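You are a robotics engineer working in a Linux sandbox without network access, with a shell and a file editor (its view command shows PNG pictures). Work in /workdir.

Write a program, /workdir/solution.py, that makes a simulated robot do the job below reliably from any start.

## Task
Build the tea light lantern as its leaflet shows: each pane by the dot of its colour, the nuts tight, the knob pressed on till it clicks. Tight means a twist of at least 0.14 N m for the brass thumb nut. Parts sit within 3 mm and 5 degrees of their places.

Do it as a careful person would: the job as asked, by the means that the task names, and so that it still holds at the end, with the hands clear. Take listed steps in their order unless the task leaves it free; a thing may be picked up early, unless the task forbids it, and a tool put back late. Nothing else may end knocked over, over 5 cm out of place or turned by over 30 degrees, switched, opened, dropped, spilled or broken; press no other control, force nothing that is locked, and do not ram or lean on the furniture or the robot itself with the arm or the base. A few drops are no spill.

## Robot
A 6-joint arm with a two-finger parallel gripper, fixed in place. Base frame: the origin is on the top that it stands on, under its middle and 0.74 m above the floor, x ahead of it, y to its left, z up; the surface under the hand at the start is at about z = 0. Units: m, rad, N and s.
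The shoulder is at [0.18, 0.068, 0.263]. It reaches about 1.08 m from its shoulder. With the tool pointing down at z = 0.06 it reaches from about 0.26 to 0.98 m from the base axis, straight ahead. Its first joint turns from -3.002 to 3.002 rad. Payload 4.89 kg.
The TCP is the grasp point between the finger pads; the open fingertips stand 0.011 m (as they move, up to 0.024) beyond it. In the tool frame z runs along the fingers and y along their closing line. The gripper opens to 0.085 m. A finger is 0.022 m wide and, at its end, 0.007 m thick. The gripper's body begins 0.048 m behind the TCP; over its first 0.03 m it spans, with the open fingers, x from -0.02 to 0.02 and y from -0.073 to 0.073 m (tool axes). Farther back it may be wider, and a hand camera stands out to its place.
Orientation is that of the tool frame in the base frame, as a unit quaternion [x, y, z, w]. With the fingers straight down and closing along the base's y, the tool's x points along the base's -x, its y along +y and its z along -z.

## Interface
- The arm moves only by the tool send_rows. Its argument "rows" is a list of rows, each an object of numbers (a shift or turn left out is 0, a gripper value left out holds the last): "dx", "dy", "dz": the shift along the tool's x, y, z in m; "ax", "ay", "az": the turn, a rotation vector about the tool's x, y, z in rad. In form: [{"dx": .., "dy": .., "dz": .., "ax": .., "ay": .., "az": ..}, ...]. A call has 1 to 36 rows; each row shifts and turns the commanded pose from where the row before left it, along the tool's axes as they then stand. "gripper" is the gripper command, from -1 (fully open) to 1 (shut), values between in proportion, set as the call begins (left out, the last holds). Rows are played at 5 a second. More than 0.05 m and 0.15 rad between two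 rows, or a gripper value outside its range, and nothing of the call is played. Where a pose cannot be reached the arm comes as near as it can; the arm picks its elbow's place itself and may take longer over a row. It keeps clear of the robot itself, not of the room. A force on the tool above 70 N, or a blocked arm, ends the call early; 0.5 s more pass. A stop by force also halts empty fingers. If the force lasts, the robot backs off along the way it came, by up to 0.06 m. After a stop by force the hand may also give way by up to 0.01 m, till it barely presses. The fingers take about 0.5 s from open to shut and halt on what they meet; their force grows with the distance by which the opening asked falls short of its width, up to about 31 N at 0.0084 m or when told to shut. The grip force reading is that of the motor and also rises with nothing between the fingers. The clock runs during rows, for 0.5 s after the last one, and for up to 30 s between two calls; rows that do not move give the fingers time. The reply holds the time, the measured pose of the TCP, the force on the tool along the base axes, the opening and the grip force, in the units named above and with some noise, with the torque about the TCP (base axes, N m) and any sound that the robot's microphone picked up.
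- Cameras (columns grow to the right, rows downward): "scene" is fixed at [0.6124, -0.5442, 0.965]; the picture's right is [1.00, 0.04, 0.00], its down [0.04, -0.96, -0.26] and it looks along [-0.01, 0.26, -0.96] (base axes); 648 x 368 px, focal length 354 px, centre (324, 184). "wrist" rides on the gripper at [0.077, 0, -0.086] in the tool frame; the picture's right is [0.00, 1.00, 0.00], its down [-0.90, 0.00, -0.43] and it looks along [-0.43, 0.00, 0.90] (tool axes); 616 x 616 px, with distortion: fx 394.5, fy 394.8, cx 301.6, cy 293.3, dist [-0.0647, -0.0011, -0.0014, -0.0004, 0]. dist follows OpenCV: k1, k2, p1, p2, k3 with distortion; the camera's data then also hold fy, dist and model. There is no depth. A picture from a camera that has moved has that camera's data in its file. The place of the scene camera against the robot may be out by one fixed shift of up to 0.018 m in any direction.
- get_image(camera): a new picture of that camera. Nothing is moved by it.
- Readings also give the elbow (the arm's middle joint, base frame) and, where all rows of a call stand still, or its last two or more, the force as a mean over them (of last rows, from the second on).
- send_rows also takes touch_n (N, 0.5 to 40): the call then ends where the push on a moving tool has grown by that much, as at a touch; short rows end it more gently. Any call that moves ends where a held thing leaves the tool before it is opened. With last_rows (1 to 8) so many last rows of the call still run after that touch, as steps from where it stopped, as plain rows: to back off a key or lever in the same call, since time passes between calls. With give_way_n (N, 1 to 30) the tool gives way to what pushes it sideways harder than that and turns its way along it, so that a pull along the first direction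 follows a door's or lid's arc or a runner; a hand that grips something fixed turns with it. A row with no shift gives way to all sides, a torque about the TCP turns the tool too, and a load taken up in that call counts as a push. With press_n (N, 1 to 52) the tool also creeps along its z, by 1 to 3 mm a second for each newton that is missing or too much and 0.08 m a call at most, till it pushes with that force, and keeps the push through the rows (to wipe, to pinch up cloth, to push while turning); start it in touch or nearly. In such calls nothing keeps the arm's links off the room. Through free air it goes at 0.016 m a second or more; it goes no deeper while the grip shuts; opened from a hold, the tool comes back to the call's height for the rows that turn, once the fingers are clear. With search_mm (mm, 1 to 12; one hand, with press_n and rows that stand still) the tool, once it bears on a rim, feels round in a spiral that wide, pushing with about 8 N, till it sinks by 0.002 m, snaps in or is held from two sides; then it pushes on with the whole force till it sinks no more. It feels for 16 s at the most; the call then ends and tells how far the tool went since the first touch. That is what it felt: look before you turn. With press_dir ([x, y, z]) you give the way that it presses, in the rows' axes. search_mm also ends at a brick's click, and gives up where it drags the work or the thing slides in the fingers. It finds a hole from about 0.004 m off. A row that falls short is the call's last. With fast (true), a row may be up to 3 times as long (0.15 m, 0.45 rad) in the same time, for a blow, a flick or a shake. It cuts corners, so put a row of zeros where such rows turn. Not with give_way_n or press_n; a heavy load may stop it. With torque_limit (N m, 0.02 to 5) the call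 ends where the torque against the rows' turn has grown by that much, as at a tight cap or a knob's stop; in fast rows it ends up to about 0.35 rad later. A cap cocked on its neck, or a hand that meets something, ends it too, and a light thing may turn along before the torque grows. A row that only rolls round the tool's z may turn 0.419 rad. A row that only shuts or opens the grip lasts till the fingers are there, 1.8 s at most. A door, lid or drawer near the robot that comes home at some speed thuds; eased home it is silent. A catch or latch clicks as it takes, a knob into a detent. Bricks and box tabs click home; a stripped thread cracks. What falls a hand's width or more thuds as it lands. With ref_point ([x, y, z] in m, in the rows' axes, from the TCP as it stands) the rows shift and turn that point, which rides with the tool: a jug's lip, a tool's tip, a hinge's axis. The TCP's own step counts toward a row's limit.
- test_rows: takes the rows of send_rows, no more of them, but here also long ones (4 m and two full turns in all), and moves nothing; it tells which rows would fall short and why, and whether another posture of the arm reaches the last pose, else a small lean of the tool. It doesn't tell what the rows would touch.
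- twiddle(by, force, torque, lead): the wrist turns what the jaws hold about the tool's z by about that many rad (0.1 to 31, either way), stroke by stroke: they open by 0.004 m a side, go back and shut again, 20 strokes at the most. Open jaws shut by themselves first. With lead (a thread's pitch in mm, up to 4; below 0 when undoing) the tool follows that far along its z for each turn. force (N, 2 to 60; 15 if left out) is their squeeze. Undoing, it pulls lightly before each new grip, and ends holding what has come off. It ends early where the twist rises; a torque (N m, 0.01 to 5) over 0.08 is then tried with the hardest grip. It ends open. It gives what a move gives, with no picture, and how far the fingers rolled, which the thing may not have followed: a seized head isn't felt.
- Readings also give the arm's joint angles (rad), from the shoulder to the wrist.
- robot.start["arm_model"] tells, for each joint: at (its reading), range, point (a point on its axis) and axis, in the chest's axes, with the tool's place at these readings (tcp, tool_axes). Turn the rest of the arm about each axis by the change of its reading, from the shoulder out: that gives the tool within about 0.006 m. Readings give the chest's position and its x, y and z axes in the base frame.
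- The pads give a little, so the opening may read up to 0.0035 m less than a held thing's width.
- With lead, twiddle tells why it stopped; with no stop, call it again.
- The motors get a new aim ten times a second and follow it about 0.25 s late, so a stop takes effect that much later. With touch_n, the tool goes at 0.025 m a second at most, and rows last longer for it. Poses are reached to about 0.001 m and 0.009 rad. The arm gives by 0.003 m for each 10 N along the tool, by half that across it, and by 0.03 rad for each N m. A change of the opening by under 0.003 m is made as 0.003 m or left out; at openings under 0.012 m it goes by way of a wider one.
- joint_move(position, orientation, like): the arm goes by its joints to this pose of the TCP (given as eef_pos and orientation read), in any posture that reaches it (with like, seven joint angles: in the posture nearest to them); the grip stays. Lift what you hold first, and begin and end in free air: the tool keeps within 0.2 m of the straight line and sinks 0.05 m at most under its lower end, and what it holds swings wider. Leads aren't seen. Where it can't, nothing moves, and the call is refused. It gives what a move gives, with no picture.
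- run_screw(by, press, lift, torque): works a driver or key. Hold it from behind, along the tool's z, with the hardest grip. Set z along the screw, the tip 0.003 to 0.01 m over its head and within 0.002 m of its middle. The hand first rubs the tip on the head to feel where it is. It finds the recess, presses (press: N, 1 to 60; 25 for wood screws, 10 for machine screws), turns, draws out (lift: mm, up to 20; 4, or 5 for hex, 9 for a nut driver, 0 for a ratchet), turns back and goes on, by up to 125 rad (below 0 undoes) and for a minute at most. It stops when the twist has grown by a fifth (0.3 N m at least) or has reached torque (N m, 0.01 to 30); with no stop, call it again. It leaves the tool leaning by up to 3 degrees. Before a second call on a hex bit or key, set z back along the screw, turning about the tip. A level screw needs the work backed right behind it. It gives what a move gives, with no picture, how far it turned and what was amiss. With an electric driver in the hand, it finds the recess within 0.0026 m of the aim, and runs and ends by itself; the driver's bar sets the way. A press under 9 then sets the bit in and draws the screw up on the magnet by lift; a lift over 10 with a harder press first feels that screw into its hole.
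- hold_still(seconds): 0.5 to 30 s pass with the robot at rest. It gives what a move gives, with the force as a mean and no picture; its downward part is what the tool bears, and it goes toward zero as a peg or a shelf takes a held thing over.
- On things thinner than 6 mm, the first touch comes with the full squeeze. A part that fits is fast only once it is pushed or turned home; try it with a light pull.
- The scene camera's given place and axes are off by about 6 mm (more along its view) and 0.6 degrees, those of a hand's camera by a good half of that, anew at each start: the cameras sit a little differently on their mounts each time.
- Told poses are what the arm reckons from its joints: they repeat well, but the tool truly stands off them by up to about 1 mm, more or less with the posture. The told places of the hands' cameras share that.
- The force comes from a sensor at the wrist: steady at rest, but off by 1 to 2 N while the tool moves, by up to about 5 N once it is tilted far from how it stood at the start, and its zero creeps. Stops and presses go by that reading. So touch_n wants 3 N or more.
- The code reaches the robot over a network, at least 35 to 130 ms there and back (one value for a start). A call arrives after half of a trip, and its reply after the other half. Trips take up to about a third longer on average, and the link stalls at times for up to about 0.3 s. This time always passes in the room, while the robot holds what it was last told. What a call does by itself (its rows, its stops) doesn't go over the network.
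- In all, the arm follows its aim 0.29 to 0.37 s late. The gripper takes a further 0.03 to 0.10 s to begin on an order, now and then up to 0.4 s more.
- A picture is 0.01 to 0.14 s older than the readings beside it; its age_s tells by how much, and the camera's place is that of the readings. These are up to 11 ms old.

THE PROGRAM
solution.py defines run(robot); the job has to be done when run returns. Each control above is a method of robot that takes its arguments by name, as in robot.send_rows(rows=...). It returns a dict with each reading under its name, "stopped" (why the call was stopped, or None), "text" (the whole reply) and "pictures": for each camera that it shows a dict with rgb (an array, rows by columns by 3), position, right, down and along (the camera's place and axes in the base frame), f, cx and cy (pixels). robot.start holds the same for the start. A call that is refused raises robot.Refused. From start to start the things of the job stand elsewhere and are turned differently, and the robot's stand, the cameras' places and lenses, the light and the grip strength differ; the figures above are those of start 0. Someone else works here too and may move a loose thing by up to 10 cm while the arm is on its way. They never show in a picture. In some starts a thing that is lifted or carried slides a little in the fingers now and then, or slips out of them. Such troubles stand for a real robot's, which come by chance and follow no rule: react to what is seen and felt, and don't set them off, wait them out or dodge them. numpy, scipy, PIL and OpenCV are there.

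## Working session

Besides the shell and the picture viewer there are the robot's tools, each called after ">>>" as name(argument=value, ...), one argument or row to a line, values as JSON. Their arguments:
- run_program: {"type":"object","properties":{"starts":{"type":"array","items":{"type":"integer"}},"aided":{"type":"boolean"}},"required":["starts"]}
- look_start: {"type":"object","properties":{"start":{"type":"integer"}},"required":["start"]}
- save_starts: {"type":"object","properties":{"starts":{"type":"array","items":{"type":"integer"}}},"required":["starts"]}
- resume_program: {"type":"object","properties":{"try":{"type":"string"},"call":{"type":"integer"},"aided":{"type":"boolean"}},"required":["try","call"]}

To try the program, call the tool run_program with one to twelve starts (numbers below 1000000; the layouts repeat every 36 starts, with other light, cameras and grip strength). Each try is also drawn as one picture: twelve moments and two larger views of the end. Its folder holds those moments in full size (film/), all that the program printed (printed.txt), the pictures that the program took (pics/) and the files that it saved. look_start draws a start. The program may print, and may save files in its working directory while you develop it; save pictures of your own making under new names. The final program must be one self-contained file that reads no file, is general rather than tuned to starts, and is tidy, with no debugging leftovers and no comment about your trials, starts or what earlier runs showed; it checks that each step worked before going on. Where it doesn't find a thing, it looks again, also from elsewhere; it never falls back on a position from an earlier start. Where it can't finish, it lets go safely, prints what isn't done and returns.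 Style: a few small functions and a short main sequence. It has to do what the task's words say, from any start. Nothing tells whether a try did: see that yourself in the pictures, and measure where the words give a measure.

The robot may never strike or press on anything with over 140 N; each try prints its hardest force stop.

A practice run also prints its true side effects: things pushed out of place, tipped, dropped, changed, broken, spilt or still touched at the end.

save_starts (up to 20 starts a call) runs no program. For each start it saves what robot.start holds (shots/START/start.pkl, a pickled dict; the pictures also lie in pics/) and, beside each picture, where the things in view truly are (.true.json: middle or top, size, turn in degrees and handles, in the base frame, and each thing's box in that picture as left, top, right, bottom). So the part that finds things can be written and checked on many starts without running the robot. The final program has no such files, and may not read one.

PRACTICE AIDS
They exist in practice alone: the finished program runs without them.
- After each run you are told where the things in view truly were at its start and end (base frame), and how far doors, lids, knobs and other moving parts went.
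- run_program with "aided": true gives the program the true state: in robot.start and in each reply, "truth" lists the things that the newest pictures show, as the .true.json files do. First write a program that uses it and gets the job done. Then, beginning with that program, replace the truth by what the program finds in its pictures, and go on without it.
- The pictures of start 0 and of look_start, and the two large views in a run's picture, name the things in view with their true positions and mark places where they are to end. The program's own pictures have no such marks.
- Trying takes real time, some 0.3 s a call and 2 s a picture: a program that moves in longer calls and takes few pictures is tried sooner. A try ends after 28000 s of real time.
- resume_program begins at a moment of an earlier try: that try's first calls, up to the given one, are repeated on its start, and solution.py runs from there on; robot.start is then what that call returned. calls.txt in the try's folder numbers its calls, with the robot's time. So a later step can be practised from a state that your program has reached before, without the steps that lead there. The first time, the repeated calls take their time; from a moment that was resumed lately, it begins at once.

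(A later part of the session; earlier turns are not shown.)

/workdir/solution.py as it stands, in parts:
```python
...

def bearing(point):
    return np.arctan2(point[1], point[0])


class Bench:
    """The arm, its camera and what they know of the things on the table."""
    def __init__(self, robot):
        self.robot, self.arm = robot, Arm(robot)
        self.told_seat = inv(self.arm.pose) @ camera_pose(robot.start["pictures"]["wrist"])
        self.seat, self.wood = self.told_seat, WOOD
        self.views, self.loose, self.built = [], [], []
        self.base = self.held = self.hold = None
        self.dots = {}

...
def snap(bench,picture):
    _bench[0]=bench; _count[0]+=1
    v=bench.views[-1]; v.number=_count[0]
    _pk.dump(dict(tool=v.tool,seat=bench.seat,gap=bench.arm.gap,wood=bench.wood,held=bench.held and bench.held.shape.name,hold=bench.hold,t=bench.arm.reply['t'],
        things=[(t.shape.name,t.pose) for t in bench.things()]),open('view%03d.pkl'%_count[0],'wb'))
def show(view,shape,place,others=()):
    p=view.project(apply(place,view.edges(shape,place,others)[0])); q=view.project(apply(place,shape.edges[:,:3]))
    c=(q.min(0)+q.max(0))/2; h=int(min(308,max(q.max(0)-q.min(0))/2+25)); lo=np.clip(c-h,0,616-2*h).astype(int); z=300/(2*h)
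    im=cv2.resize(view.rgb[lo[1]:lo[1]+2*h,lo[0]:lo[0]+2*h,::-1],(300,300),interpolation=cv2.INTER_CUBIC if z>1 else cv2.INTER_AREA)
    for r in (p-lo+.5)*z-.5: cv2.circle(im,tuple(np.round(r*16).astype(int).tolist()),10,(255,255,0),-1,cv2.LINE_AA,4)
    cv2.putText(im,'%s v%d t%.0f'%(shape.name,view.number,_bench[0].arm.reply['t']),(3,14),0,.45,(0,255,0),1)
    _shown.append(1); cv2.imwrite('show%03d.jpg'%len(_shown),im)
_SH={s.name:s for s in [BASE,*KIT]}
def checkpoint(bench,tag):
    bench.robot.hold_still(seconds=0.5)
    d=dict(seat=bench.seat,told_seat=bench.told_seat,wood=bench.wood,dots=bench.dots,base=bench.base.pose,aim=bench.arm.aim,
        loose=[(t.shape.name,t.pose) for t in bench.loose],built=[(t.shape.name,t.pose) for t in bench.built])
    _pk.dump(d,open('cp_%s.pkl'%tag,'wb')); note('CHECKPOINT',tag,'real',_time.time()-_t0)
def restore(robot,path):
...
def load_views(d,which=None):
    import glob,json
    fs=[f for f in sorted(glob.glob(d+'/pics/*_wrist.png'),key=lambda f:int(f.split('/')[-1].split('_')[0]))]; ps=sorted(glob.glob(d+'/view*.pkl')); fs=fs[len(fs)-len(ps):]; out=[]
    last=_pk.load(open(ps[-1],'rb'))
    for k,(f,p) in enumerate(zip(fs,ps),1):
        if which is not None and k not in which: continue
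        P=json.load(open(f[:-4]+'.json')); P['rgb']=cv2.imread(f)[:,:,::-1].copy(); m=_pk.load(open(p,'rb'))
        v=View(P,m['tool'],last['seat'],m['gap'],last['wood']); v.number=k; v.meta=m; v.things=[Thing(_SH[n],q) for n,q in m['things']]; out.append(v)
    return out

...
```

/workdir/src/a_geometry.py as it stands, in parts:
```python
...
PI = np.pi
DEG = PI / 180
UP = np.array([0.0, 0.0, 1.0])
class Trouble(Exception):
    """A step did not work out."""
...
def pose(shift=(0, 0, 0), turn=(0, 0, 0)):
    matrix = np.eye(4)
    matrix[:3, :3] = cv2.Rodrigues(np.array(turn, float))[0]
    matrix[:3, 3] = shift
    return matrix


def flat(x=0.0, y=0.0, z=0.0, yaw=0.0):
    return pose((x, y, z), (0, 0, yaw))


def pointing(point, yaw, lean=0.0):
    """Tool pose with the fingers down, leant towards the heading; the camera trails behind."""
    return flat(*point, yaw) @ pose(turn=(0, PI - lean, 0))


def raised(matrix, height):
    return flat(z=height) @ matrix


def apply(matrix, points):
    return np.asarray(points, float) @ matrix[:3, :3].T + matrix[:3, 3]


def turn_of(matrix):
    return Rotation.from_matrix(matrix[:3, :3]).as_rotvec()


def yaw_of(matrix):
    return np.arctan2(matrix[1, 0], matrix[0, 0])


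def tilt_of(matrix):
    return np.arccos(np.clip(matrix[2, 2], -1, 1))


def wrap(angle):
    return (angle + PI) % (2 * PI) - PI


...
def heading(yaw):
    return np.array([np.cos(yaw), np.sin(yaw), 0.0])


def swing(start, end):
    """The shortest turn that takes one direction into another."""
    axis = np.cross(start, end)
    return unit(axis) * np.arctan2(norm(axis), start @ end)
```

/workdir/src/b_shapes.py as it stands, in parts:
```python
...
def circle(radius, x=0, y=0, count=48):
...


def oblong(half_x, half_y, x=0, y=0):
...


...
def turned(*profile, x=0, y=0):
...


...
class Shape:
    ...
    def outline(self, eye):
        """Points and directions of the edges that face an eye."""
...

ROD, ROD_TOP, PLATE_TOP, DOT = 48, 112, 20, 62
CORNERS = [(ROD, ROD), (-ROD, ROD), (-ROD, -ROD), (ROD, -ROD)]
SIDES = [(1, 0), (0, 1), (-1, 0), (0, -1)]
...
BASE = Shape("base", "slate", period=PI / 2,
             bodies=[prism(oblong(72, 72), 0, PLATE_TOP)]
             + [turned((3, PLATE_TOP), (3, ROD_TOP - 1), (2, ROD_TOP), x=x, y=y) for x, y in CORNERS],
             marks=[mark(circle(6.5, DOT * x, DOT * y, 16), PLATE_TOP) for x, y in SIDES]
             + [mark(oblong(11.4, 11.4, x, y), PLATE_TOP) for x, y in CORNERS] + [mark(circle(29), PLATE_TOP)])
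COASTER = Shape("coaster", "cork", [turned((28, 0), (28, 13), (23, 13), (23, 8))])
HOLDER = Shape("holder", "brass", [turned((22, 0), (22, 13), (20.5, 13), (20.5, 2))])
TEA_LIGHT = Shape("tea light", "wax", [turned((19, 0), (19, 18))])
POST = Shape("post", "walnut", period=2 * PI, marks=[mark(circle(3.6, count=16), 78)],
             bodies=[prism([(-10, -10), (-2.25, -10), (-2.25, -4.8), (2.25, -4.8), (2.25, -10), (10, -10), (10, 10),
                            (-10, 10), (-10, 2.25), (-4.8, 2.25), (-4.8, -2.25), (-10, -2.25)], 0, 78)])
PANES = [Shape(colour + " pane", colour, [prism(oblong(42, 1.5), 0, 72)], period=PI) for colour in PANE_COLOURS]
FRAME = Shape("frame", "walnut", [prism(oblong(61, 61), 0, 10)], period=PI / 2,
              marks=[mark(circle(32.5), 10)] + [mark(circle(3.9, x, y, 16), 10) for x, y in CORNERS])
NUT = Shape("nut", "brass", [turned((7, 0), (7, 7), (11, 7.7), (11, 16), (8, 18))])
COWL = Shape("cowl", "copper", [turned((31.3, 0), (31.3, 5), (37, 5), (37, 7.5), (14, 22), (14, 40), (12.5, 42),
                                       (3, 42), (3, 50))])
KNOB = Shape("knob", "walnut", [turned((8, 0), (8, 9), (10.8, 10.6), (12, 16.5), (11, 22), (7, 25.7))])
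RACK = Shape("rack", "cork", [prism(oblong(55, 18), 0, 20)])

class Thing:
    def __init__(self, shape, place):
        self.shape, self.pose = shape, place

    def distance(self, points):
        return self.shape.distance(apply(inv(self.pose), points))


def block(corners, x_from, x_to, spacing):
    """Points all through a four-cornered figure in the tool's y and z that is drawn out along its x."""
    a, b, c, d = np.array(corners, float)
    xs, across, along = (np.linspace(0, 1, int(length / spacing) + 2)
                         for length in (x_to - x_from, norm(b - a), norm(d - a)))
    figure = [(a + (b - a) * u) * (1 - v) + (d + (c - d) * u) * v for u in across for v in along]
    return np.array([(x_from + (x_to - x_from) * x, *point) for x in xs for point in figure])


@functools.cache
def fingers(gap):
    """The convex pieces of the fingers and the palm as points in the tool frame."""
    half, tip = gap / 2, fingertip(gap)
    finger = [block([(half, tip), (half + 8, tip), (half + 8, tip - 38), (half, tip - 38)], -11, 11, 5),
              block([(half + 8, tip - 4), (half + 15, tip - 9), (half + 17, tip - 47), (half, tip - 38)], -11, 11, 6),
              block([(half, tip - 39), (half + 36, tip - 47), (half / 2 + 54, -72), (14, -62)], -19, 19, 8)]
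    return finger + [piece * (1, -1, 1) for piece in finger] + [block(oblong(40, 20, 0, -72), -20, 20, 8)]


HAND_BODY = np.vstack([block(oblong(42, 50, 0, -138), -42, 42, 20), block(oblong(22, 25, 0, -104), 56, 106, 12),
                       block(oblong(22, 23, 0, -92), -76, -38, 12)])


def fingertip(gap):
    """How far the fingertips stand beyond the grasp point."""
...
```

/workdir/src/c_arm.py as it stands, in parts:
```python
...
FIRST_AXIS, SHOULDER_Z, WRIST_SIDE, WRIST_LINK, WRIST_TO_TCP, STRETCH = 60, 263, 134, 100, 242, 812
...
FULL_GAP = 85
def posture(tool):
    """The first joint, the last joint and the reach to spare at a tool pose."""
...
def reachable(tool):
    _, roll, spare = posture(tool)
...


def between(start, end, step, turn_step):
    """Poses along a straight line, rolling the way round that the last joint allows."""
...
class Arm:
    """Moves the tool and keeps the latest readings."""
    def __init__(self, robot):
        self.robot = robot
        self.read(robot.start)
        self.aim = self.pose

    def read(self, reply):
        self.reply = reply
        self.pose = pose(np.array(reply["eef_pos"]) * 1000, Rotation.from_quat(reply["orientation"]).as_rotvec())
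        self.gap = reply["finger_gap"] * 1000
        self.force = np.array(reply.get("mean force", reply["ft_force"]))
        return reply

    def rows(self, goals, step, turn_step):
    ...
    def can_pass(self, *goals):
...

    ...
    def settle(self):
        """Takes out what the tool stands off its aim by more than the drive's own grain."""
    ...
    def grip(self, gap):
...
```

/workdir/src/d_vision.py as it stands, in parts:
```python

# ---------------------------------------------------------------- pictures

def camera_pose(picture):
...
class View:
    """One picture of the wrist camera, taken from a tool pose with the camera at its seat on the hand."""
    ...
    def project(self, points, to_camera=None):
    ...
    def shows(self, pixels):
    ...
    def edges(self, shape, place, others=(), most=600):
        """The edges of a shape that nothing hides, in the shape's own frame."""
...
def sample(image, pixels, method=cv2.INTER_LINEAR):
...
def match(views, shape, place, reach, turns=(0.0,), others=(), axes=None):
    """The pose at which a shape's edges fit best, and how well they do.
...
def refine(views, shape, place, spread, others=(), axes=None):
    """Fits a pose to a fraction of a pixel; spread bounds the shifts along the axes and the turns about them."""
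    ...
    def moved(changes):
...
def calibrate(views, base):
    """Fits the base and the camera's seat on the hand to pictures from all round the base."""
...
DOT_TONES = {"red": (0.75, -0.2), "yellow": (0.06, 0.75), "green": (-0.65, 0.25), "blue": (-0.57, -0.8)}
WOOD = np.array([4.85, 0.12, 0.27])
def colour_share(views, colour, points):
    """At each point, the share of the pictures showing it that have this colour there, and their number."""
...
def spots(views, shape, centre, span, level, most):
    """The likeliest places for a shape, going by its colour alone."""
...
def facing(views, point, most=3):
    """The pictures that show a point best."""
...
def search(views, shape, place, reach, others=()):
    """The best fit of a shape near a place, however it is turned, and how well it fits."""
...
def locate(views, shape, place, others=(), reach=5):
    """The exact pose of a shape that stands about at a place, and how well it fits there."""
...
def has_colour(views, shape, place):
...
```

View /workdir/v/a.png

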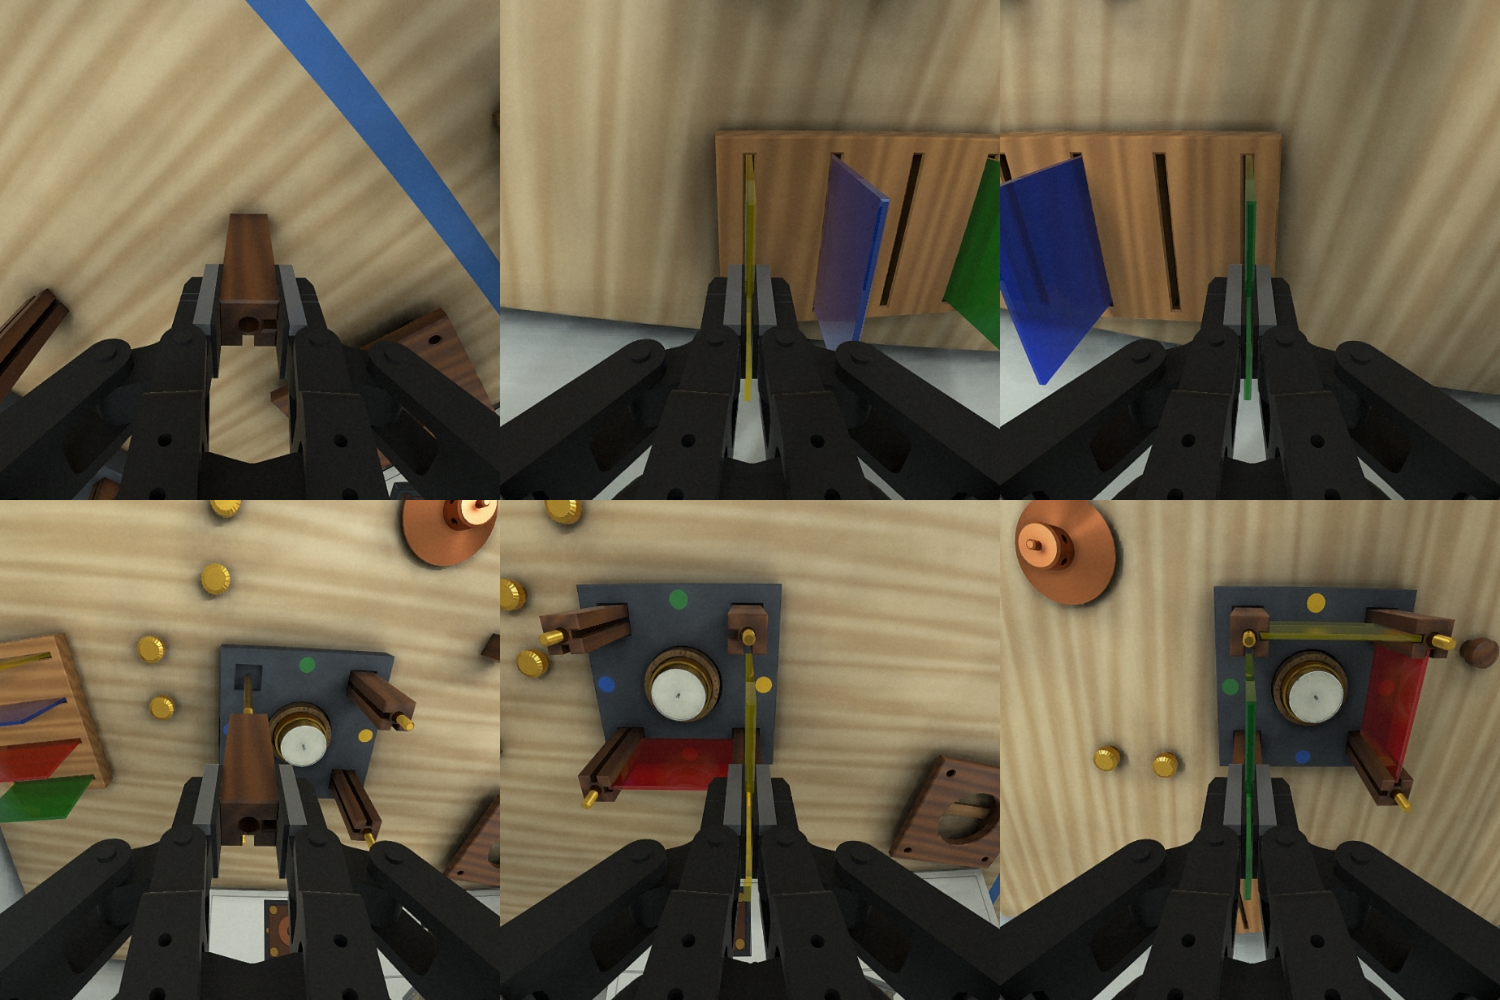

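```bash
cd /workdir && mkdir -p old && cp -r src old/src1 && python - <<'E'
import re
p='src/b_shapes.py'; s=open(p).read()
s=s.replace('''class Thing:
    def __init__(self, shape, place):
        self.shape, self.pose = shape, place

    def distance(self, points):
        return self.shape.distance(apply(inv(self.pose), points))
''','''class Thing:
    """A shape at a pose."""

    def __init__(self, shape, place):
        self.shape, self.pose = shape, place

    def distance(self, points):
        return self.shape.distance(apply(inv(self.pose), points))

    def middle(self):
        return apply(self.pose, UP * self.shape.height / 2)


class Lantern(Shape):
    """The base with all that has been built on it."""

    def __init__(self):
        super().__init__("lantern", BASE.colour, BASE.bodies, period=BASE.period)
        self.edges, self.parts = BASE.edges, []

    def add(self, shape, seat):
        self.parts.append(Thing(shape, seat))
        if shape in (FRAME, COWL):
            self.edges = np.vstack([self.edges, shape.edges + np.r_[seat[:3, 3], np.zeros(9)]])

    def distance(self, points):
        return np.min([part.distance(points) for part in [BASE, *self.parts]], axis=0)

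    def top(self):
        return max([ROD_TOP] + [part.pose[2, 3] + part.shape.height for part in self.parts])
''')
s=s.replace('ROD, ROD_TOP, PLATE_TOP, DOT = 48, 112, 20, 62','ROD, ROD_TOP, PLATE_TOP, DOT = 48, 112, 20, 62')
s=s.replace('turned((3, PLATE_TOP), (3, ROD_TOP - 1), (2, ROD_TOP), x=x, y=y)','turned((2.8, PLATE_TOP), (2.8, ROD_TOP - 1), (2, ROD_TOP), x=x, y=y)')
s=s.replace('oblong(11.4, 11.4, x, y)','oblong(11.2, 11.2, x, y)').replace('circle(29)','circle(29.2)')
s=s.replace('''turned((31.3, 0), (31.3, 5), (37, 5), (37, 7.5), (14, 22)''','''turned((31.3, 0), (31.3, 6.5), (37, 6.5), (37, 7.5), (14, 22)''')
s=s.lstrip('\n'); s='\n\n'+s
open(p,'w').write(s)
p='src/a_geometry.py'; s=open(p).read().rstrip('\n')+'\n'
s=s.replace('''def swing(''','''def bearing(point):
    return np.arctan2(point[1], point[0])


def swing(''')
open(p,'w').write(s)
p='src/c_arm.py'; s=open(p).read().strip('\n')
s=s.replace('''        self.read(robot.start)
        self.aim = self.pose
''','''        self.sounds = ""
        self.act(robot.start)
''').replace('''        self.force = np.array(reply.get("mean force", reply["ft_force"]))
        return reply
''','''        self.sounds += "".join(line for line in reply["text"].splitlines() if line.startswith("heard"))
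        return reply

    def act(self, reply):
        """Takes over from a call that has left the tool where it saw fit."""
        self.read(reply)
        self.aim = self.pose
        return reply
''')
open(p,'w').write('\n\n'+s+'\n')
p='src/d_vision.py'; s=open(p).read().strip('\n'); open(p,'w').write('\n\n'+s+'\n')
E
cat > src/e_bench.py <<'E'


# ---------------------------------------------------------------- the bench

# The loose parts: how many there are of each and how high they stand before the work begins.
KIT = {FRAME: (1, 12), COWL: (1, 0), POST: (4, 0), **{pane: (1, 6) for pane in PANES},
       HOLDER: (1, 0), COASTER: (1, 0), TEA_LIGHT: (1, 0), NUT: (4, 0), KNOB: (1, 0)}
GOOD_FIT, FAIR_FIT = 0.42, 0.33
HEADROOM = 20


class Bench:
    """The arm, its camera and what they know of the things on the table."""

    def __init__(self, robot):
        self.robot, self.arm = robot, Arm(robot)
        self.told_seat = inv(self.arm.pose) @ camera_pose(robot.start["pictures"]["wrist"])
        self.seat, self.wood = self.told_seat, WOOD
        self.lantern = Thing(Lantern(), flat(z=-1000))
        self.overview, self.loose, self.dots = [], [], {}
        self.held = self.hold = self.imprint = self.origin = None

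    def things(self, but=None):
        return [thing for thing in [self.lantern, *self.loose] if thing is not but]

    def missing(self):
        present = [thing.shape for thing in self.loose + self.lantern.shape.parts]
        return [shape for shape, (count, _) in KIT.items() if present.count(shape) < count]

    def look(self):
        reply = self.robot.get_image(camera="wrist")
        picture = reply["pictures"]["wrist"]
        view = View(picture, camera_pose(picture) @ inv(self.told_seat), self.seat, self.arm.gap, self.wood)
        if self.held:
            self.held.pose = view.tool @ self.hold
        snap(self, view, reply)  # dev
        return view

    def move(self, *goals, **options):
        """Moves the tool and tells whether it arrived; notices when a held thing is lost on the way."""
        arrived = self.arm.move(*goals, **options)
        if not arrived: note("    stop", self.arm.pose[:3, 3], "gap", self.arm.gap, self.arm.reply["stopped"], self.arm.sounds[-30:])  # dev
        if self.held and self.arm.gap < 0.5 * GRIPS[self.held.shape][0]:
            lost, self.held = self.held, None
            self.loose.remove(lost)
            raise Trouble(f"the {lost.shape.name} slipped out of the fingers")
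        return arrived

    def safe_height(self, way):
        """How high the tool has to be for the hand and its load to clear everything along a way."""
        points = np.vstack([*fingers(0), *fingers(FULL_GAP), HAND_BODY])
        if self.held:
            points = np.vstack([points, apply(self.hold, self.held.shape.edges[:, :3])])
        poses = [way[0]] + [tool for start, end in zip(way, way[1:]) for tool in between(start, end, 2000, 0.3)]
        return self.lantern.shape.top() + HEADROOM - min((points @ tool[2, :3]).min() for tool in poses)

    def route(self, goal):
        """Waypoints to a pose over the top of everything, or None where the arm cannot go there."""
        start = self.arm.aim
        if not reachable(goal):
            return None
        if norm(goal[:2, 3] - start[:2, 3]) < 15 and norm(turn_of(inv(goal) @ start)) < 0.15:
            return [goal] if self.arm.can_pass(goal) else None
        turn = wrap(bearing(goal[:2, 3]) - bearing(start[:2, 3]))
        middle = bearing(start[:2, 3]) + turn / 2
        for detour in ([], [pointing(heading(middle) * 520 + UP * max(start[2, 3], goal[2, 3]), middle)],
                       [flat(yaw=turn / 3) @ start], [flat(yaw=-turn / 3) @ goal],
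                       [flat(yaw=turn / 3) @ start, pointing(heading(middle) * 560, middle)]):
            height = self.safe_height([start, *detour, goal])
            way = [raised(tool, max(0, height - tool[2, 3])) for tool in (start, *detour, goal)] + [goal]
            if self.arm.can_pass(*way):
                return way
        return None

    def travel(self, goal):
        way = self.route(goal)
        return way is not None and self.move(*way)

    def look_at(self, point, distance, yaw, leans=(-15, 0, -30, 15, 30)):
        """A picture with a point a little above its middle, from the first lean that the arm can take."""
        for lean in leans:
            tool = pointing((0, 0, 0), yaw, lean * DEG)
            tool[:3, 3] = point - apply(tool @ self.seat, (0, -0.12 * distance, distance))
            if self.travel(raised(tool, max(0, self.safe_height([tool]) - tool[2, 3]))):
                return self.look()
        note("    no view of", point, distance, yaw)  # dev
        return None

    def find_base(self, guess):
        """Looks for the base, beginning at a bearing and going on to both sides."""
        for turn in (0, 25, -25, 55, -55, 90, -90, 125, -125):
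            yaw = guess + turn * DEG
            if not self.travel(pointing(heading(yaw) * 480 + UP * 380, yaw)):
                continue
            view = self.look()
            for spot in spots([view], BASE, heading(yaw) * 650, 500, 0, 2):
                place, score = search([view], self.lantern.shape, flat(*spot), 25)
                if FAIR_FIT < score < 0.55 and (closer := self.look_at(spot, 380, bearing(spot))):
                    place, score = search([closer], self.lantern.shape, place, 25)
                note("base", place[:2, 3], score)  # dev
                if score > (GOOD_FIT if self.dots else 0.55):
                    return place
        raise Trouble("the base was not found")

    def study_base(self):
        """Looks at the base from all round: that gives the camera's seat, the wood's tone and the dots."""
        top = apply(self.lantern.pose, UP * PLATE_TOP)
        ways = [(0, -15), (-75, 10), (-160, -15), (60, 10), (130, -15)]
        views = [self.look_at(top, 285, bearing(top) + yaw * DEG, (lean, 0, -25)) for yaw, lean in ways]
        views = [view for view in views if view]
        if len(views) < 3:
            raise Trouble("the base could not be seen from all round")
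        correction, place = calibrate(views, self.lantern.pose)
        for view in views:
            view.pose = view.tool @ self.seat @ correction
        note("seat", correction[:3, 3], turn_of(correction) * 1000, place[:3, 3], yaw_of(place) / DEG, [match([view], BASE, place, 0)[1] for view in views])  # dev
        if min(match([view], BASE, place, 0)[1] for view in views) < 0.5:
            raise Trouble("the base could not be measured")
        self.seat, self.lantern.pose = self.seat @ correction, flat(*place[:3, 3], yaw_of(place))
        change = tone(views, place, np.vstack([circle(radius) for radius in (115, 135, 155)]), 0)
        self.wood, self.overview = self.wood + change, views
        for view in views:
            view.tones -= change
        tones = np.array([tone(views, place, circle(3, DOT * x, DOT * y, 8), PLATE_TOP)[1:] for x, y in SIDES])
        order = min(itertools.permutations(DOT_TONES), key=lambda names: norm(tones - [DOT_TONES[n] for n in names]))
        self.dots = {colour: side for side, colour in enumerate(order)}

    def locate_lantern(self, view):
        """Measures where the lantern stands now; looks for it where it has been moved."""
        before = self.lantern.pose
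        place, score = locate([view], self.lantern.shape, before, self.loose, 5)
        note("  lantern", (inv(before) @ place)[:3, 3], yaw_of(inv(before) @ place) / DEG, score)  # dev
        if score > FAIR_FIT:
            self.lantern.pose = place
            return
        show(view, self.lantern.shape, place)  # dev
        self.lantern.pose = nearest_turn(self.find_base(bearing(before[:2, 3])), before, BASE.period)
        raise Trouble("the lantern had been moved")

    def survey(self, shift=0):
        """Takes pictures of the whole work area and finds the parts in them."""
        yaw, distance = bearing(self.lantern.pose[:2, 3]), norm(self.lantern.pose[:2, 3])
        stations = [(distance + 130, -150, 10), (distance / 2 + 170, -150, -10), (290, -130, -25),
                    (290, 130, -25), (distance / 2 + 170, 150, -10), (distance + 130, 150, 10)]
        views = [self.look_at(heading(yaw) * (ahead - shift) + heading(yaw + PI / 2) * (aside - shift), 450, yaw,
                              (lean, lean - 15, lean + 15)) for ahead, aside, lean in stations]
        views = [view for view in views if view]
        self.overview = self.overview[:5] + views
        self.spot_parts(views)
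        for shape in self.missing():
            for spot in self.leads(views, shape)[:3]:
                if shape in self.missing():
                    self.review(spot)

    def leads(self, views, shape):
        """The places that have a shape's colour and no known thing."""
        found = spots(views, shape, self.lantern.pose[:3, 3], 560, KIT[shape][1], KIT[shape][0] + 3)
        return [spot for spot in found
                if all(thing.distance(spot + UP * shape.height / 2) > 0 for thing in self.things())]

    def spot_parts(self, views):
        """Adds the missing parts that the pictures show."""
        for shape in self.missing():
            for spot in self.leads(views, shape):
                nearest = facing(views, spot + UP * shape.height / 2)
                if not nearest or shape not in self.missing():
                    continue
                place, score = search(nearest, shape, flat(*spot), max(10, shape.radius / 2), self.things())
                part = Thing(shape, place)
                note("spot", shape.name, place[:2, 3], round(yaw_of(place) / DEG), score, has_colour(nearest, shape, place))  # dev
                if score > GOOD_FIT and has_colour(nearest, shape, place) and all(
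                        thing.distance(part.middle()) > 3 for thing in self.things()):
                    self.loose.append(part)

    def recognise(self, views, thing, reach):
        """Measures a loose thing anew; forgets it where the pictures do not show it at its place."""
        others = self.things(but=thing)
        if thing.shape in PANES:
            others.append(Thing(RACK, flat(*thing.pose[:2, 3], 0, yaw_of(thing.pose))))
        place, score = locate(views, thing.shape, thing.pose, others, reach)
        note("  see", thing.shape.name, (inv(thing.pose) @ place)[:3, 3], turn_of(inv(thing.pose) @ place) / DEG, score, colour_share(views, thing.shape.colour, apply(place, thing.shape.inside))[0].mean())  # dev
        show(views[0], thing.shape, place)  # dev
        if score > FAIR_FIT and has_colour(views, thing.shape, place):
            thing.pose = place
            return True
        self.loose.remove(thing)
        return False

    def review(self, point):
        """Looks at a place from two sides, and brings up to date what is known of the things round it."""
        point = np.array([*point[:2], 20])
        views = [self.look_at(point, 340, bearing(point) + turn, (-10, 5, -25, 20, 35)) for turn in (-0.6, 0.6)]
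        views = [view for view in views if view]
        for thing in list(self.loose):
            if norm(thing.middle() - point) < 150 and len(facing(views, thing.middle())) == 2:
                self.recognise(views, thing, 8)
        self.spot_parts(views)

    def find(self, shape):
        """The loose part of a shape that lies nearest to the middle of the arm's range."""
        for shift in (0, 80, -80, None):
            known = [thing for thing in self.loose if thing.shape is shape]
            if known:
                return min(known, key=lambda thing: abs(norm(thing.pose[:2, 3]) - 600))
            if shift is not None:
                self.survey(shift)
        raise Trouble(f"no {shape.name} was found")
E
cat >> src/d_vision.py <<'E'


def tone(views, place, outline, z):
    """The typical colour along a level outline."""
    points = apply(place, np.c_[outline, np.full(len(outline), z)])
    return np.median(np.vstack([sample(view.tones, view.project(points))[view.shows(view.project(points))]
                                for view in views]), axis=0)


def nearest_turn(place, before, period):
    """A pose turned by whole periods to be most like an earlier one."""
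    return place @ flat(yaw=-round(yaw_of(inv(before) @ place) / period) * period)
E
cat > src/f_work.py <<'E'


# ---------------------------------------------------------------- choosing grasps and places

# For each shape: its width between the pads, the height of the fingertips on it, the least height of their corners.
GRIPS = {COASTER: (56, 6.5, 1.5), HOLDER: (44, 6.5, 1.5), TEA_LIGHT: (38, 12, 8), POST: (20, 54, 50),
         **{pane: (3, 50, 46) for pane in PANES}, FRAME: (31, 1, 1), NUT: (22, 5, 1.5), COWL: (28, 24, 22),
         KNOB: (24, 8, 3)}
FRAME_WALL = 45.5
SPARE = 18


def hand_points(tool, gap):
    return apply(tool, np.vstack([*fingers(round(gap)), HAND_BODY]))


def clearance(points, things):
    """How near the points come to any of the things."""
    gaps = [30.0]
    for thing in things:
        near = norm(points[:, :2] - thing.pose[:2, 3], axis=1) < thing.shape.radius + 30
        gaps.extend(thing.distance(points[near]))
    return min(gaps)


def doubt(points, views):
    """The share of the points behind which no picture has shown the bare table."""
    points = points[points[:, 2] < 250][::5]
    seen = colour_share(views, "table", points)[0] > 0
    return np.average(~seen, weights=np.where(points[:, 2] < 120, 3, 1))


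def strain(tool):
    """Grows as a pose nears the end of the arm's range or the robot's own body."""
    first, roll, spare = posture(tool)
    wrist = norm((tool[:2, 3] - WRIST_TO_TCP * tool[:2, 2]) - (FIRST_AXIS, 0))
    return abs(roll) / 8 + max(0, 295 - wrist) / 4 + max(0, -1.88 - first) * 40 + max(0, 10 - spare) / 5


def grasps(thing):
    """Tool poses that would hold a standing thing, each with its lean."""
    shape = thing.shape
    width, tips, corners = GRIPS[shape]
    yaws = np.arange(0, 2 * PI, PI if shape in PANES else PI / 2 if shape.period else PI / 12)
    asides = (FRAME_WALL, -FRAME_WALL) if shape is FRAME else (0,)
    for lean, yaw, aside in itertools.product(np.arange(-48, 49, 6) * DEG, yaws, asides):
        behind = -np.clip(lean * 25, -14, 14) if shape in PANES else 0
        height = max(tips, corners + 11 * abs(np.sin(lean)))
        yield thing.pose @ flat(yaw=yaw) @ pointing((behind, aside, height), 0, lean) @ flat(z=-fingertip(width)), lean


def placings(bench, shape, hold, seat):
    """The turns in which a thing held like this can be set on its seat, and how far over it the hand must stop."""
    found = []
    first = 0 if shape.period else -yaw_of(inv(hold))
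    for yaw in first + np.arange(0, 2 * PI, shape.period or PI / 4):
        tool = bench.lantern.pose @ seat @ flat(yaw=yaw) @ inv(hold)
        if not (reachable(tool) and reachable(raised(tool, 140 - seat[2, 3]))):
            continue
        if shape is NUT and tilt_of(tool) < PI - 3 * DEG:
            continue
        for drop in range(0, 26, 5) if shape in PANES else (0,):
            room = clearance(hand_points(raised(tool, drop), GRIPS[shape][0] + 8), [bench.lantern])
            if room > 1.2:
                found.append((max(0, 5 - room) + strain(tool) + drop / 5, yaw, drop))
                break
    return [(seat @ flat(yaw=yaw), drop) for _, yaw, drop in sorted(found)]


def plan_grasp(bench, thing, seat):
    """The best grasp that the arm can get to, and the way to the pose from which to look first."""
    opening = GRIPS[thing.shape][0] + SPARE
    others, ranked = bench.things(but=thing), []
    for tool, lean in grasps(thing):
        if reachable(tool) and reachable(raised(tool, bench.lantern.shape.top() + HEADROOM + 5)):
            points = hand_points(tool, opening)
            room = clearance(points, others)
            if room > 1:
                cost = abs(lean) * 12 + 4 * doubt(points, bench.overview) + max(0, 12 - room) / 5 + strain(tool)
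                ranked.append((cost, len(ranked), tool))
    ranked = [(cost + 6 * (not placings(bench, thing.shape, inv(tool) @ thing.pose, seat)), index, tool)
              for cost, index, tool in sorted(ranked)[:24]]
    for cost, _, tool in sorted(ranked):
        way = bench.route(raised(tool, 80))
        if way and bench.arm.can_pass(*way, tool):
            note("grasp", thing.shape.name, tool[:3, 3], "cost", cost, "posture", np.array(posture(tool)), "lean", (PI - tilt_of(tool)) / DEG, "way", len(way))  # dev
            return tool, way
    raise Trouble(f"the {thing.shape.name} is out of reach")


def free_places(bench):
    """Poses on the bare table at which the held thing can be put down and taken up again; the best comes first."""
    thing, found = bench.held, []
    others = bench.things(but=thing)
    middle = bearing(bench.lantern.pose[:2, 3])
    for distance, yaw in itertools.product(range(400, 740, 25), middle + np.arange(-0.8, 0.8, 0.05)):
        spot = heading(yaw) * distance
        patch = spot + np.c_[np.vstack([circle((thing.shape.radius + 25) * k, count=16) for k in (0.2, 0.6, 1)]),
                             np.zeros(48)]
        if colour_share(bench.overview, "table", patch)[0].min() < 0.3 or clearance(patch + UP * 5, others) < 10:
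            continue
        place = flat(*spot, yaw + PI - yaw_of(inv(bench.hold)))
        points = hand_points(place @ inv(bench.hold), GRIPS[thing.shape][0] + SPARE)
        cost = (norm(spot - thing.pose[:3, 3]) / 300 + 8 * doubt(points, bench.overview)
                - clearance(points, others) / 10 + strain(place @ inv(bench.hold)))
        found.append((cost, len(found), place))
    return [place for _, _, place in sorted(found)]


# ---------------------------------------------------------------- handling

def pick(bench, thing, seat):
    """Takes a loose thing, after a look from above and another with the fingers round it."""
    arm, shape, planned = bench.arm, thing.shape, thing.pose
    width, tips, _ = GRIPS[shape]
    tool, way = plan_grasp(bench, thing, seat)
    if not bench.move(*way, gripper=-1.0):
        raise Trouble(f"the way to the {shape.name} was blocked")
    views = []
    for aside in (45, -45) if shape in PANES else (0,):
        if aside:
            bench.move(way[-1] @ flat(y=aside, z=-15))
        views.append(bench.look())
    if not bench.recognise(views, thing, 8):
        raise Trouble(f"the {shape.name} has gone from its place")
    if abs(yaw_of(inv(planned) @ thing.pose)) > 0.3:
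        return pick(bench, thing, seat)
    tool = thing.pose @ inv(planned) @ tool
    arm.grip(width + SPARE)
    bench.move(raised(tool, 80))
    arrived = bench.move(raised(tool, shape.height - tips + 8), step=5, touch_n=6)
    arm.settle()
    if not (arrived and bench.move(tool, step=4, touch_n=6)):
        raise Trouble(f"the fingers met something beside the {shape.name}")
    arm.settle()
    if shape not in PANES:
        before = thing.pose
        if not bench.recognise([bench.look()], thing, 5) or norm((thing.pose - before)[:3, 3]) > 3:
            raise Trouble(f"the {shape.name} has gone from its place")
    arm.grip(0)
    if not -4.5 < arm.gap - width < 2 or arm.gap < width / 2:
        note("gap", arm.gap)  # dev
        arm.grip(width + SPARE)
        raise Trouble(f"the fingers did not close on the {shape.name}")
    view = bench.look()
    spread = (0, 2, 0, 0.05, 0, 0.05) if shape in PANES else (2, 2, 0, 0, 0, 0.1 * bool(shape.period))
    place = refine([view], shape, thing.pose, spread, bench.things(but=thing))
    note("  closed gap", arm.gap, "moved", (inv(view.tool) @ place - inv(view.tool) @ thing.pose)[:3, 3], match([view], shape, place, 0)[1])  # dev
    bench.held, bench.hold, bench.origin = thing, inv(view.tool) @ place, place
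    bench.imprint = inv(fit_hold(view, shape, bench.hold)) @ bench.hold
    bench.move(place @ flat(z=25) @ inv(place) @ arm.aim, step=8)


def fit_hold(view, shape, hold):
    """Where in the fingers a picture shows a held thing."""
    axes = view.tool @ pose((0, 0, 12), (PI / 2, 0, 0))
    return inv(view.tool) @ refine([view], shape, view.tool @ hold, (1, 1, 0.5, 0.02, 0.02, 0.03), axes=axes)


def check_hold(bench, view):
    """Notices where the held thing has slid in the fingers."""
    shape = bench.held.shape
    axes = view.tool @ pose((0, 0, 12), (PI / 2, 0, 0))
    expected = view.tool @ bench.hold @ inv(bench.imprint)
    place, score = match([view], shape, expected, 10, np.arange(-12, 13, 2) * DEG, axes=axes)
    start = inv(view.tool) @ (place if score > match([view], shape, expected, 1, axes=axes)[1] + 0.06 else expected)
    hold = fit_hold(view, shape, start) @ bench.imprint
    note("  hold", (hold - bench.hold)[:3, 3], turn_of(hold @ inv(bench.hold)) / DEG, score, match([view], shape, expected, 1, axes=axes)[1], "gap", bench.arm.gap)  # dev
    show(view, shape, view.tool @ hold)  # dev
    if norm((hold - bench.hold)[:3, 3]) > 2.5:
        note("  SLID")  # dev
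        bench.hold = hold
    bench.held.pose = view.tool @ bench.hold


def line_up(bench, goal):
    """Brings the held thing's foot exactly to a pose."""
    arm = bench.arm
    bench.move(goal @ inv(bench.hold), step=15)
    for _ in range(5):
        miss = (goal - arm.pose @ bench.hold)[:3, 3]
        if abs(miss[:2]).max() < 0.58:
            break
        bench.move(pose(np.round(miss) * (1, 1, 0)) @ arm.aim)
    note("  miss", miss, _)  # dev


def foot_height(bench):
    return (bench.arm.pose @ bench.hold)[2, 3] - bench.lantern.pose[2, 3]


def lower(bench, height, step, force):
    """Lowers the held thing's foot to a height; tells whether it got there without touching."""
    depth = foot_height(bench) - height
    arrived = depth < 0.5 or bench.move(raised(bench.arm.aim, -depth), step=step, touch_n=force)
    note("  lower", height, arrived, "foot", (inv(bench.lantern.pose) @ bench.arm.pose @ bench.hold)[:3, 3], np.array(bench.arm.reply["ft_force"]))  # dev
    return arrived


def sink(bench, entry, floor):
    """Feels the held thing in past an entry and down onto a floor; tells whether it rests there."""
    if lower(bench, max(entry - 4, floor + 1), 1, 4) and lower(bench, floor + 6, 3.5, 6):
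        lower(bench, floor - 6, 1, 6)
    if floor + 1.5 < foot_height(bench) < max(entry - 3, floor + 4):
        lower(bench, floor - 6, 1, 10)
    return abs(foot_height(bench) - floor) < 2.3


def sight(bench):
    view = bench.look()
    check_hold(bench, view)
    bench.locate_lantern(view)


def insert(bench, seat, entry, drop):
    """Sets the held thing on its seat, feeling round in a spiral where it catches on the rim."""
    over = raised(seat, entry + 5 - seat[2, 3])
    high = raised(seat, bench.lantern.shape.top() + HEADROOM - seat[2, 3])
    if not bench.travel(bench.lantern.pose @ high @ inv(bench.hold)):
        raise Trouble("the way to the lantern was blocked")
    sight(bench)
    bench.move(bench.lantern.pose @ high @ inv(bench.hold))
    if not bench.move(bench.lantern.pose @ raised(over, 3) @ inv(bench.hold), step=5, touch_n=6):
        raise Trouble(f"the {bench.held.shape.name} met something over the lantern")
    for attempt, offset in enumerate([(0, 0), *circle(1.2, count=6), *circle(2.4, count=10)]):
        if attempt % 4 == 0:
            sight(bench)
        line_up(bench, flat(*offset) @ bench.lantern.pose @ over)
        if drop and lower(bench, entry - 4, 1, 4) and lower(bench, seat[2, 3] + drop, 3.5, 6):
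            return
        if not drop and sink(bench, entry, seat[2, 3]):
            return
        bench.move(raised(bench.arm.aim, entry + 5 - foot_height(bench)), step=8)
    raise Trouble(f"the {bench.held.shape.name} would not go into its place")


def release(bench):
    """Opens the fingers a little and draws them up, clear of the thing."""
    thing, bench.held = bench.held, None
    thing.pose = bench.arm.pose @ bench.hold
    bench.arm.grip(GRIPS[thing.shape][0] + 8)
    bench.move(raised(bench.arm.aim, 10), raised(bench.arm.aim, 70))
    bench.arm.grip(FULL_GAP)


def set_down(bench):
    """Puts the held thing on the bare table, or a pane back into its rack."""
    thing = bench.held
    thing.pose = bench.arm.pose @ bench.hold
    for place in [bench.origin] if thing.shape in PANES else free_places(bench)[:12] + [bench.origin]:
        if bench.travel(raised(place, 30) @ inv(bench.hold)):
            note("set down", thing.shape.name, place[:3, 3])  # dev
            line_up(bench, raised(place, 20))
            lower(bench, place[2, 3] + 6, 3, 5)
            lower(bench, place[2, 3] - 8, 1, 5)
            release(bench)
            thing.pose = flat(*thing.pose[:2, 3], place[2, 3], yaw_of(thing.pose))
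            return
    raise Trouble(f"there is no place to put the {thing.shape.name} down")


def press_on(bench, seat, shape, forces):
    """Presses on a part's top with the shut fingers, harder each time until it clicks; gives its height then."""
    arm = bench.arm
    top = bench.lantern.pose @ raised(seat, shape.height + fingertip(0))
    tools = [pointing(top[:3, 3], yaw_of(top) + yaw) for yaw in np.arange(0, 2 * PI, PI)]
    tool = min(tools, key=strain)
    arm.grip(0)
    if not bench.travel(raised(tool, 35)):
        raise Trouble(f"the way to the {shape.name} was blocked")
    arm.settle()
    bench.move(raised(tool, -5), step=1.5, touch_n=4)
    for force in forces:
        if "snap" not in arm.sounds:
            arm.act(bench.robot.send_rows(rows=[{"dz": 0.0}] * 8, press_n=force))
            note("  press", force, arm.pose[2, 3] - tool[2, 3], arm.reply["ft_force"], arm.sounds)  # dev
    height = arm.pose[2, 3] - tool[2, 3]
    bench.move(raised(arm.aim, 70))
    arm.grip(FULL_GAP)
    return height


def screw_down(bench):
    """Turns the held nut down its rod until it is tight."""
    rolled = 0
    for _ in range(6):
        reply = bench.arm.act(bench.robot.twiddle(by=DEV_BY, force=15, torque=0.2, lead=1))
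        rolled += reply["fingers rolled"]
        note("  twiddle", rolled, foot_height(bench), reply["stopped"], bench.arm.sounds)  # dev
        if DEV_BY < 20: return True  # dev
        if reply["stopped"] and "torque asked" in reply["stopped"]:
            return foot_height(bench) < NUT_SEAT + 2.5
    return False
E
cat > src/g_main.py <<'E'


# ---------------------------------------------------------------- the job

NUT_SEAT = 105


def leaflet(dots):
    """The steps in their order: the part, its seat on the base and the height at which it begins to go in."""
    return [(COASTER, flat(z=17), 20), (HOLDER, flat(z=25.5), 30), (TEA_LIGHT, flat(z=27.5), 39),
            *[(POST, flat(x, y, 17, k * PI / 2), ROD_TOP) for k, (x, y) in enumerate(CORNERS)],
            *[(pane, flat(yaw=dots[pane.colour] * PI / 2) @ flat(ROD, 0, 20.5, PI / 2), 95) for pane in PANES],
            (FRAME, flat(z=95), ROD_TOP),
            *[(NUT, flat(*CORNERS[k], 111), ROD_TOP) for k in (0, 2, 1, 3)],
            (COWL, flat(z=98), 105), (KNOB, flat(z=141.5), 148)]


def get_bearings(bench):
    """Finds the base, starting where the scene camera looks, and then the loose parts."""
    scene = camera_pose(bench.robot.start["pictures"]["scene"])
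    guess = bearing(scene[:3, 3] - scene[:3, 2] * scene[2, 3] / scene[2, 2])
    for attempts_left in (2, 1, 0):
        bench.lantern.pose = bench.find_base(guess)
        try:
            bench.study_base()
            break
        except Trouble:
            if not attempts_left:
                raise
    bench.survey()


def take(bench, shape, seat):
    """Gets a part into the fingers so that it can be set on its seat; gives the seat's turn and the last drop."""
    for _ in range(3):
        if not bench.held:
            thing = bench.find(shape)
            bench.focus = thing.middle()
            pick(bench, thing, seat)
        for turned_seat, drop in placings(bench, shape, bench.hold, seat):
            if bench.route(bench.lantern.pose @ raised(turned_seat, 0) @ inv(bench.hold)):
                return turned_seat, drop
        set_down(bench)
    raise Trouble(f"no grasp of the {shape.name} suits its place")


def fit_part(bench, shape, seat, entry):
    """One step of the leaflet."""
    seat, drop = take(bench, shape, seat)
    note("  seat", seat[:3, 3], yaw_of(seat) / DEG, "drop", drop)  # dev
    thing = bench.held
    bench.arm.sounds = ""
    insert(bench, seat, entry, drop)
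    done = True
    if shape is NUT:
        done, seat = screw_down(bench), raised(seat, NUT_SEAT - seat[2, 3])
    release(bench)
    bench.loose.remove(thing)
    if shape is KNOB:
        press_on(bench, seat, shape, (12, 22, 32, 42, 50))
        done = "snap" in bench.arm.sounds
    if drop:
        done = press_on(bench, seat, shape, (4,)) < 3
    view = bench.look()
    place, score = match([view], shape, bench.lantern.pose @ seat, 2, others=bench.things())
    note("  left", done, (inv(bench.lantern.pose @ seat) @ place)[:3, 3], score)  # dev
    show(view, shape, place)  # dev
    if not done:
        raise Trouble(f"the {shape.name} is not home")
    bench.lantern.shape.add(shape, seat)


def carry_out(bench, step):
    """Does a step; after any trouble it looks at the place again and has another go."""
    for attempts_left in range(5, -1, -1):
        try:
            return fit_part(bench, *step)
        except Trouble as trouble:
            note("TROUBLE", trouble)  # dev
            dev_trouble(bench, trouble)  # dev
            if not attempts_left:
                raise
            if not bench.held:
                bench.review(bench.arm.pose[:3, 3])


def withdraw(bench):
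    if bench.held:
        set_down(bench)
    bench.move(raised(bench.arm.aim, max(30, 260 - bench.arm.aim[2, 3])))


def run(robot):
    bench = Bench(robot)
    dev_begin(bench)  # dev
    try:
        if not bench.dots:  # dev
            get_bearings(bench)
        checkpoint(bench)  # dev
        for step in leaflet(bench.dots)[len(bench.lantern.shape.parts):DEV_STOP]:
            carry_out(bench, step)
            checkpoint(bench)  # dev
        print("The lantern is built.")
    except (Trouble, robot.Refused) as trouble:
        print(f"Not done: {trouble}.")
    withdraw(bench)
E
cat > devhooks.py <<'E'


import pickle as _pk, time as _time, os as _os, glob as _glob
DEV_BY=4; DEV_STOP=99; DEV_RESUME=None
_log=[None]; _t0=_time.time(); _shown=[]; _bench=[None]; _count=[0]; _truth={}
def note(*a):
    if _log[0] is None: _log[0]=open('log.txt','w')
    def f(x):
        if isinstance(x,np.ndarray): return '['+' '.join('%.2f'%v if abs(v)<10 else '%.1f'%v for v in x.ravel())+']'
        if isinstance(x,(float,np.floating)): return '%.2f'%x
        if isinstance(x,(tuple,list)): return '('+' '.join(f(y) for y in x)+')'
        return str(x)[:90]
    t=_bench[0].arm.reply['t'] if _bench[0] else 0
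    print('%4.0f'%t,*map(f,a),file=_log[0],flush=True)
def snap(bench,v,reply):
    _bench[0]=bench; _count[0]+=1; v.number=_count[0]; tr=reply.get('truth')
    v.meta=dict(tool=v.tool,seat=bench.seat,gap=bench.arm.gap,wood=bench.wood,held=bench.held and bench.held.shape.name,hold=bench.hold,t=bench.arm.reply['t'],
        things=[(t.shape.name,t.pose) for t in bench.loose],lantern=bench.lantern.pose,parts=[(t.shape.name,t.pose) for t in bench.lantern.shape.parts],truth=tr)
    _pk.dump(v.meta,open('view%03d.pkl'%_count[0],'wb'))
    if tr and bench.held:
        c=[t for t in (tr['things'] if isinstance(tr,dict) else tr) if bench.held.shape.name in t['name'] and (bench.held.shape is not TEA_LIGHT or 'white' in t['name'])]
        if c:
            m=apply(v.tool@bench.hold,UP*(14 if bench.held.shape is TEA_LIGHT else bench.held.shape.height/2)); t=min(c,key=lambda t:norm(np.array(t['centre'])*1000-m))
            note('    v%d truth-est (tool axes)'%v.number,v.tool[:3,:3].T@(np.array(t['centre'])*1000-m),'tilt',t['tilt'])
def show(view,shape,place,others=()):
    p=view.project(apply(place,view.edges(shape,place,others)[0])); q=view.project(apply(place,shape.edges[:,:3]))
    c=(q.min(0)+q.max(0))/2; h=int(min(308,max(q.max(0)-q.min(0))/2+25)); lo=np.clip(c-h,0,616-2*h).astype(int); z=300/(2*h)
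    im=cv2.resize(view.rgb[lo[1]:lo[1]+2*h,lo[0]:lo[0]+2*h,::-1],(300,300),interpolation=cv2.INTER_CUBIC if z>1 else cv2.INTER_AREA)
    for r in (p-lo+.5)*z-.5: cv2.circle(im,tuple(np.round(r*16).astype(int).tolist()),10,(255,255,0),-1,cv2.LINE_AA,4)
    cv2.putText(im,'%s v%d t%.0f'%(shape.name,view.number,_bench[0].arm.reply['t']),(3,14),0,.45,(0,255,0),1)
    _shown.append(1); cv2.imwrite('show%03d.jpg'%len(_shown),im)
_SH={s.name:s for s in [BASE,*KIT]}
def checkpoint(bench):
    bench.robot.hold_still(seconds=0.5); n=len(bench.lantern.shape.parts)
    d=dict(seat=bench.seat,told_seat=bench.told_seat,wood=bench.wood,dots=bench.dots,base=bench.lantern.pose,aim=bench.arm.aim,pose=bench.arm.pose,t=bench.arm.reply['t'],
        loose=[(t.shape.name,t.pose) for t in bench.loose],built=[(t.shape.name,t.pose) for t in bench.lantern.shape.parts],
        overview=[getattr(v,'source',(None,v.number)) for v in bench.overview])
    _pk.dump(d,open('cp_%02d.pkl'%n,'wb')); note('CHECKPOINT',n,'real',_time.time()-_t0)
def dev_begin(b):
    _bench[0]=b; t=b.robot.start['t']
    if t<1: return
    best=[(abs(d['t']+.6-t)+norm(d['pose'][:3,3]-b.arm.pose[:3,3]),f,d) for f in _glob.glob('/workdir/runs/*/cp_[0-9][0-9].pkl') for d in [_pk.load(open(f,'rb'))]]
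    e,path,d=min(best,key=lambda x:x[0]); note('RESUME',path,e); here=_os.path.dirname(path)
    b.arm.aim=d['aim']; b.seat,b.told_seat,b.wood,b.dots=d['seat'],d['told_seat'],d['wood'],d['dots']; b.lantern.pose=d['base']
    b.loose=[Thing(_SH[n],p) for n,p in d['loose']]
    for n,p in d['built']: b.lantern.shape.add(_SH[n],p)
    for src,k in d['overview']:
        v=load_views(src or here,[k])[0]; v.source=(src or here,k); b.overview.append(v)
def dev_trouble(b,trouble):
    if 'slipped' in str(trouble): note(b.arm.reply['text'].replace('\n',' | ')[-89:])
def load_views(d,which=None):
    import json
    fs=[f for f in sorted(_glob.glob(d+'/pics/*_wrist.png'),key=lambda f:int(f.split('/')[-1].split('_')[0]))]; ps=sorted(_glob.glob(d+'/view*.pkl')); fs=fs[len(fs)-len(ps):]; out=[]
    last=_pk.load(open(ps[-1],'rb'))
    for k,(f,p) in enumerate(zip(fs,ps),1):
        if which is not None and k not in which: continue
        P=json.load(open(f[:-4]+'.json')); P['rgb']=cv2.imread(f)[:,:,::-1].copy(); m=_pk.load(open(p,'rb'))
        v=View(P,m['tool'],last['seat'],m['gap'],last['wood']); v.number=k; v.meta=m; v.things=[Thing(_SH[n],q) for n,q in m['things']]
        if 'lantern' in m:
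            v.lantern=Thing(Lantern(),m['lantern'])
            for n,q in m['parts']: v.lantern.shape.add(_SH[n],q)
        out.append(v)
    return out
E
cat > build.sh <<'E'
#!/bin/bash
cd /workdir; cat src/*.py devhooks.py > solution.py; for a in "$@"; do echo "$a" >> solution.py; done; python -m py_compile solution.py && python -m pyflakes solution.py 2>/dev/null | head
E
chmod +x build.sh; ./build.sh; grep -n "twiddle" -A12 runs/015_start0/calls.txt | head -8; grep -rn "stopped" runs/015_start0/log.txt | head -3
```

```text
419:419 550.4 s twiddle
420-420 550.4 s get_image
421:421 610.4 s twiddle
422-422 610.5 s get_image
423:423 644.0 s twiddle
424-424 644.1 s get_image
425-425 645.1 s send_rows
426-426 646.4 s send_rows
12: 456   lower 12.00 False foot [0.37 -0.34 94.6] [-0.30 -0.80 1.00] stopped in row 11: the force on the tool changed by as much as was asked; the commanded pose now lies on the row's line, as far along as the tool got ()
24: 486   lower 9 False foot [48.4 48.0 111.1] [-0.90 1.50 2.20] stopped in row 6: the force on the tool changed by as much as was asked; the commanded pose now lies on the row's line, as far along as the tool got ()
27: 644 t: 644.0 | eef_pos: [0.6059, -0.2412, 0.1334] | ft_force: [0.3, -0.3, -0.1] | mean force: [0.28, -0.26, 0.09] | ft_torque: [0.04, 0.06, 0.0] | finger_gap: 0.032 | grasp_force: 0.1 | fingers rolled: 3.944 | strokes: 4 | stopped: the twist at the wrist rose to the torque asked for foot 104.77
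```

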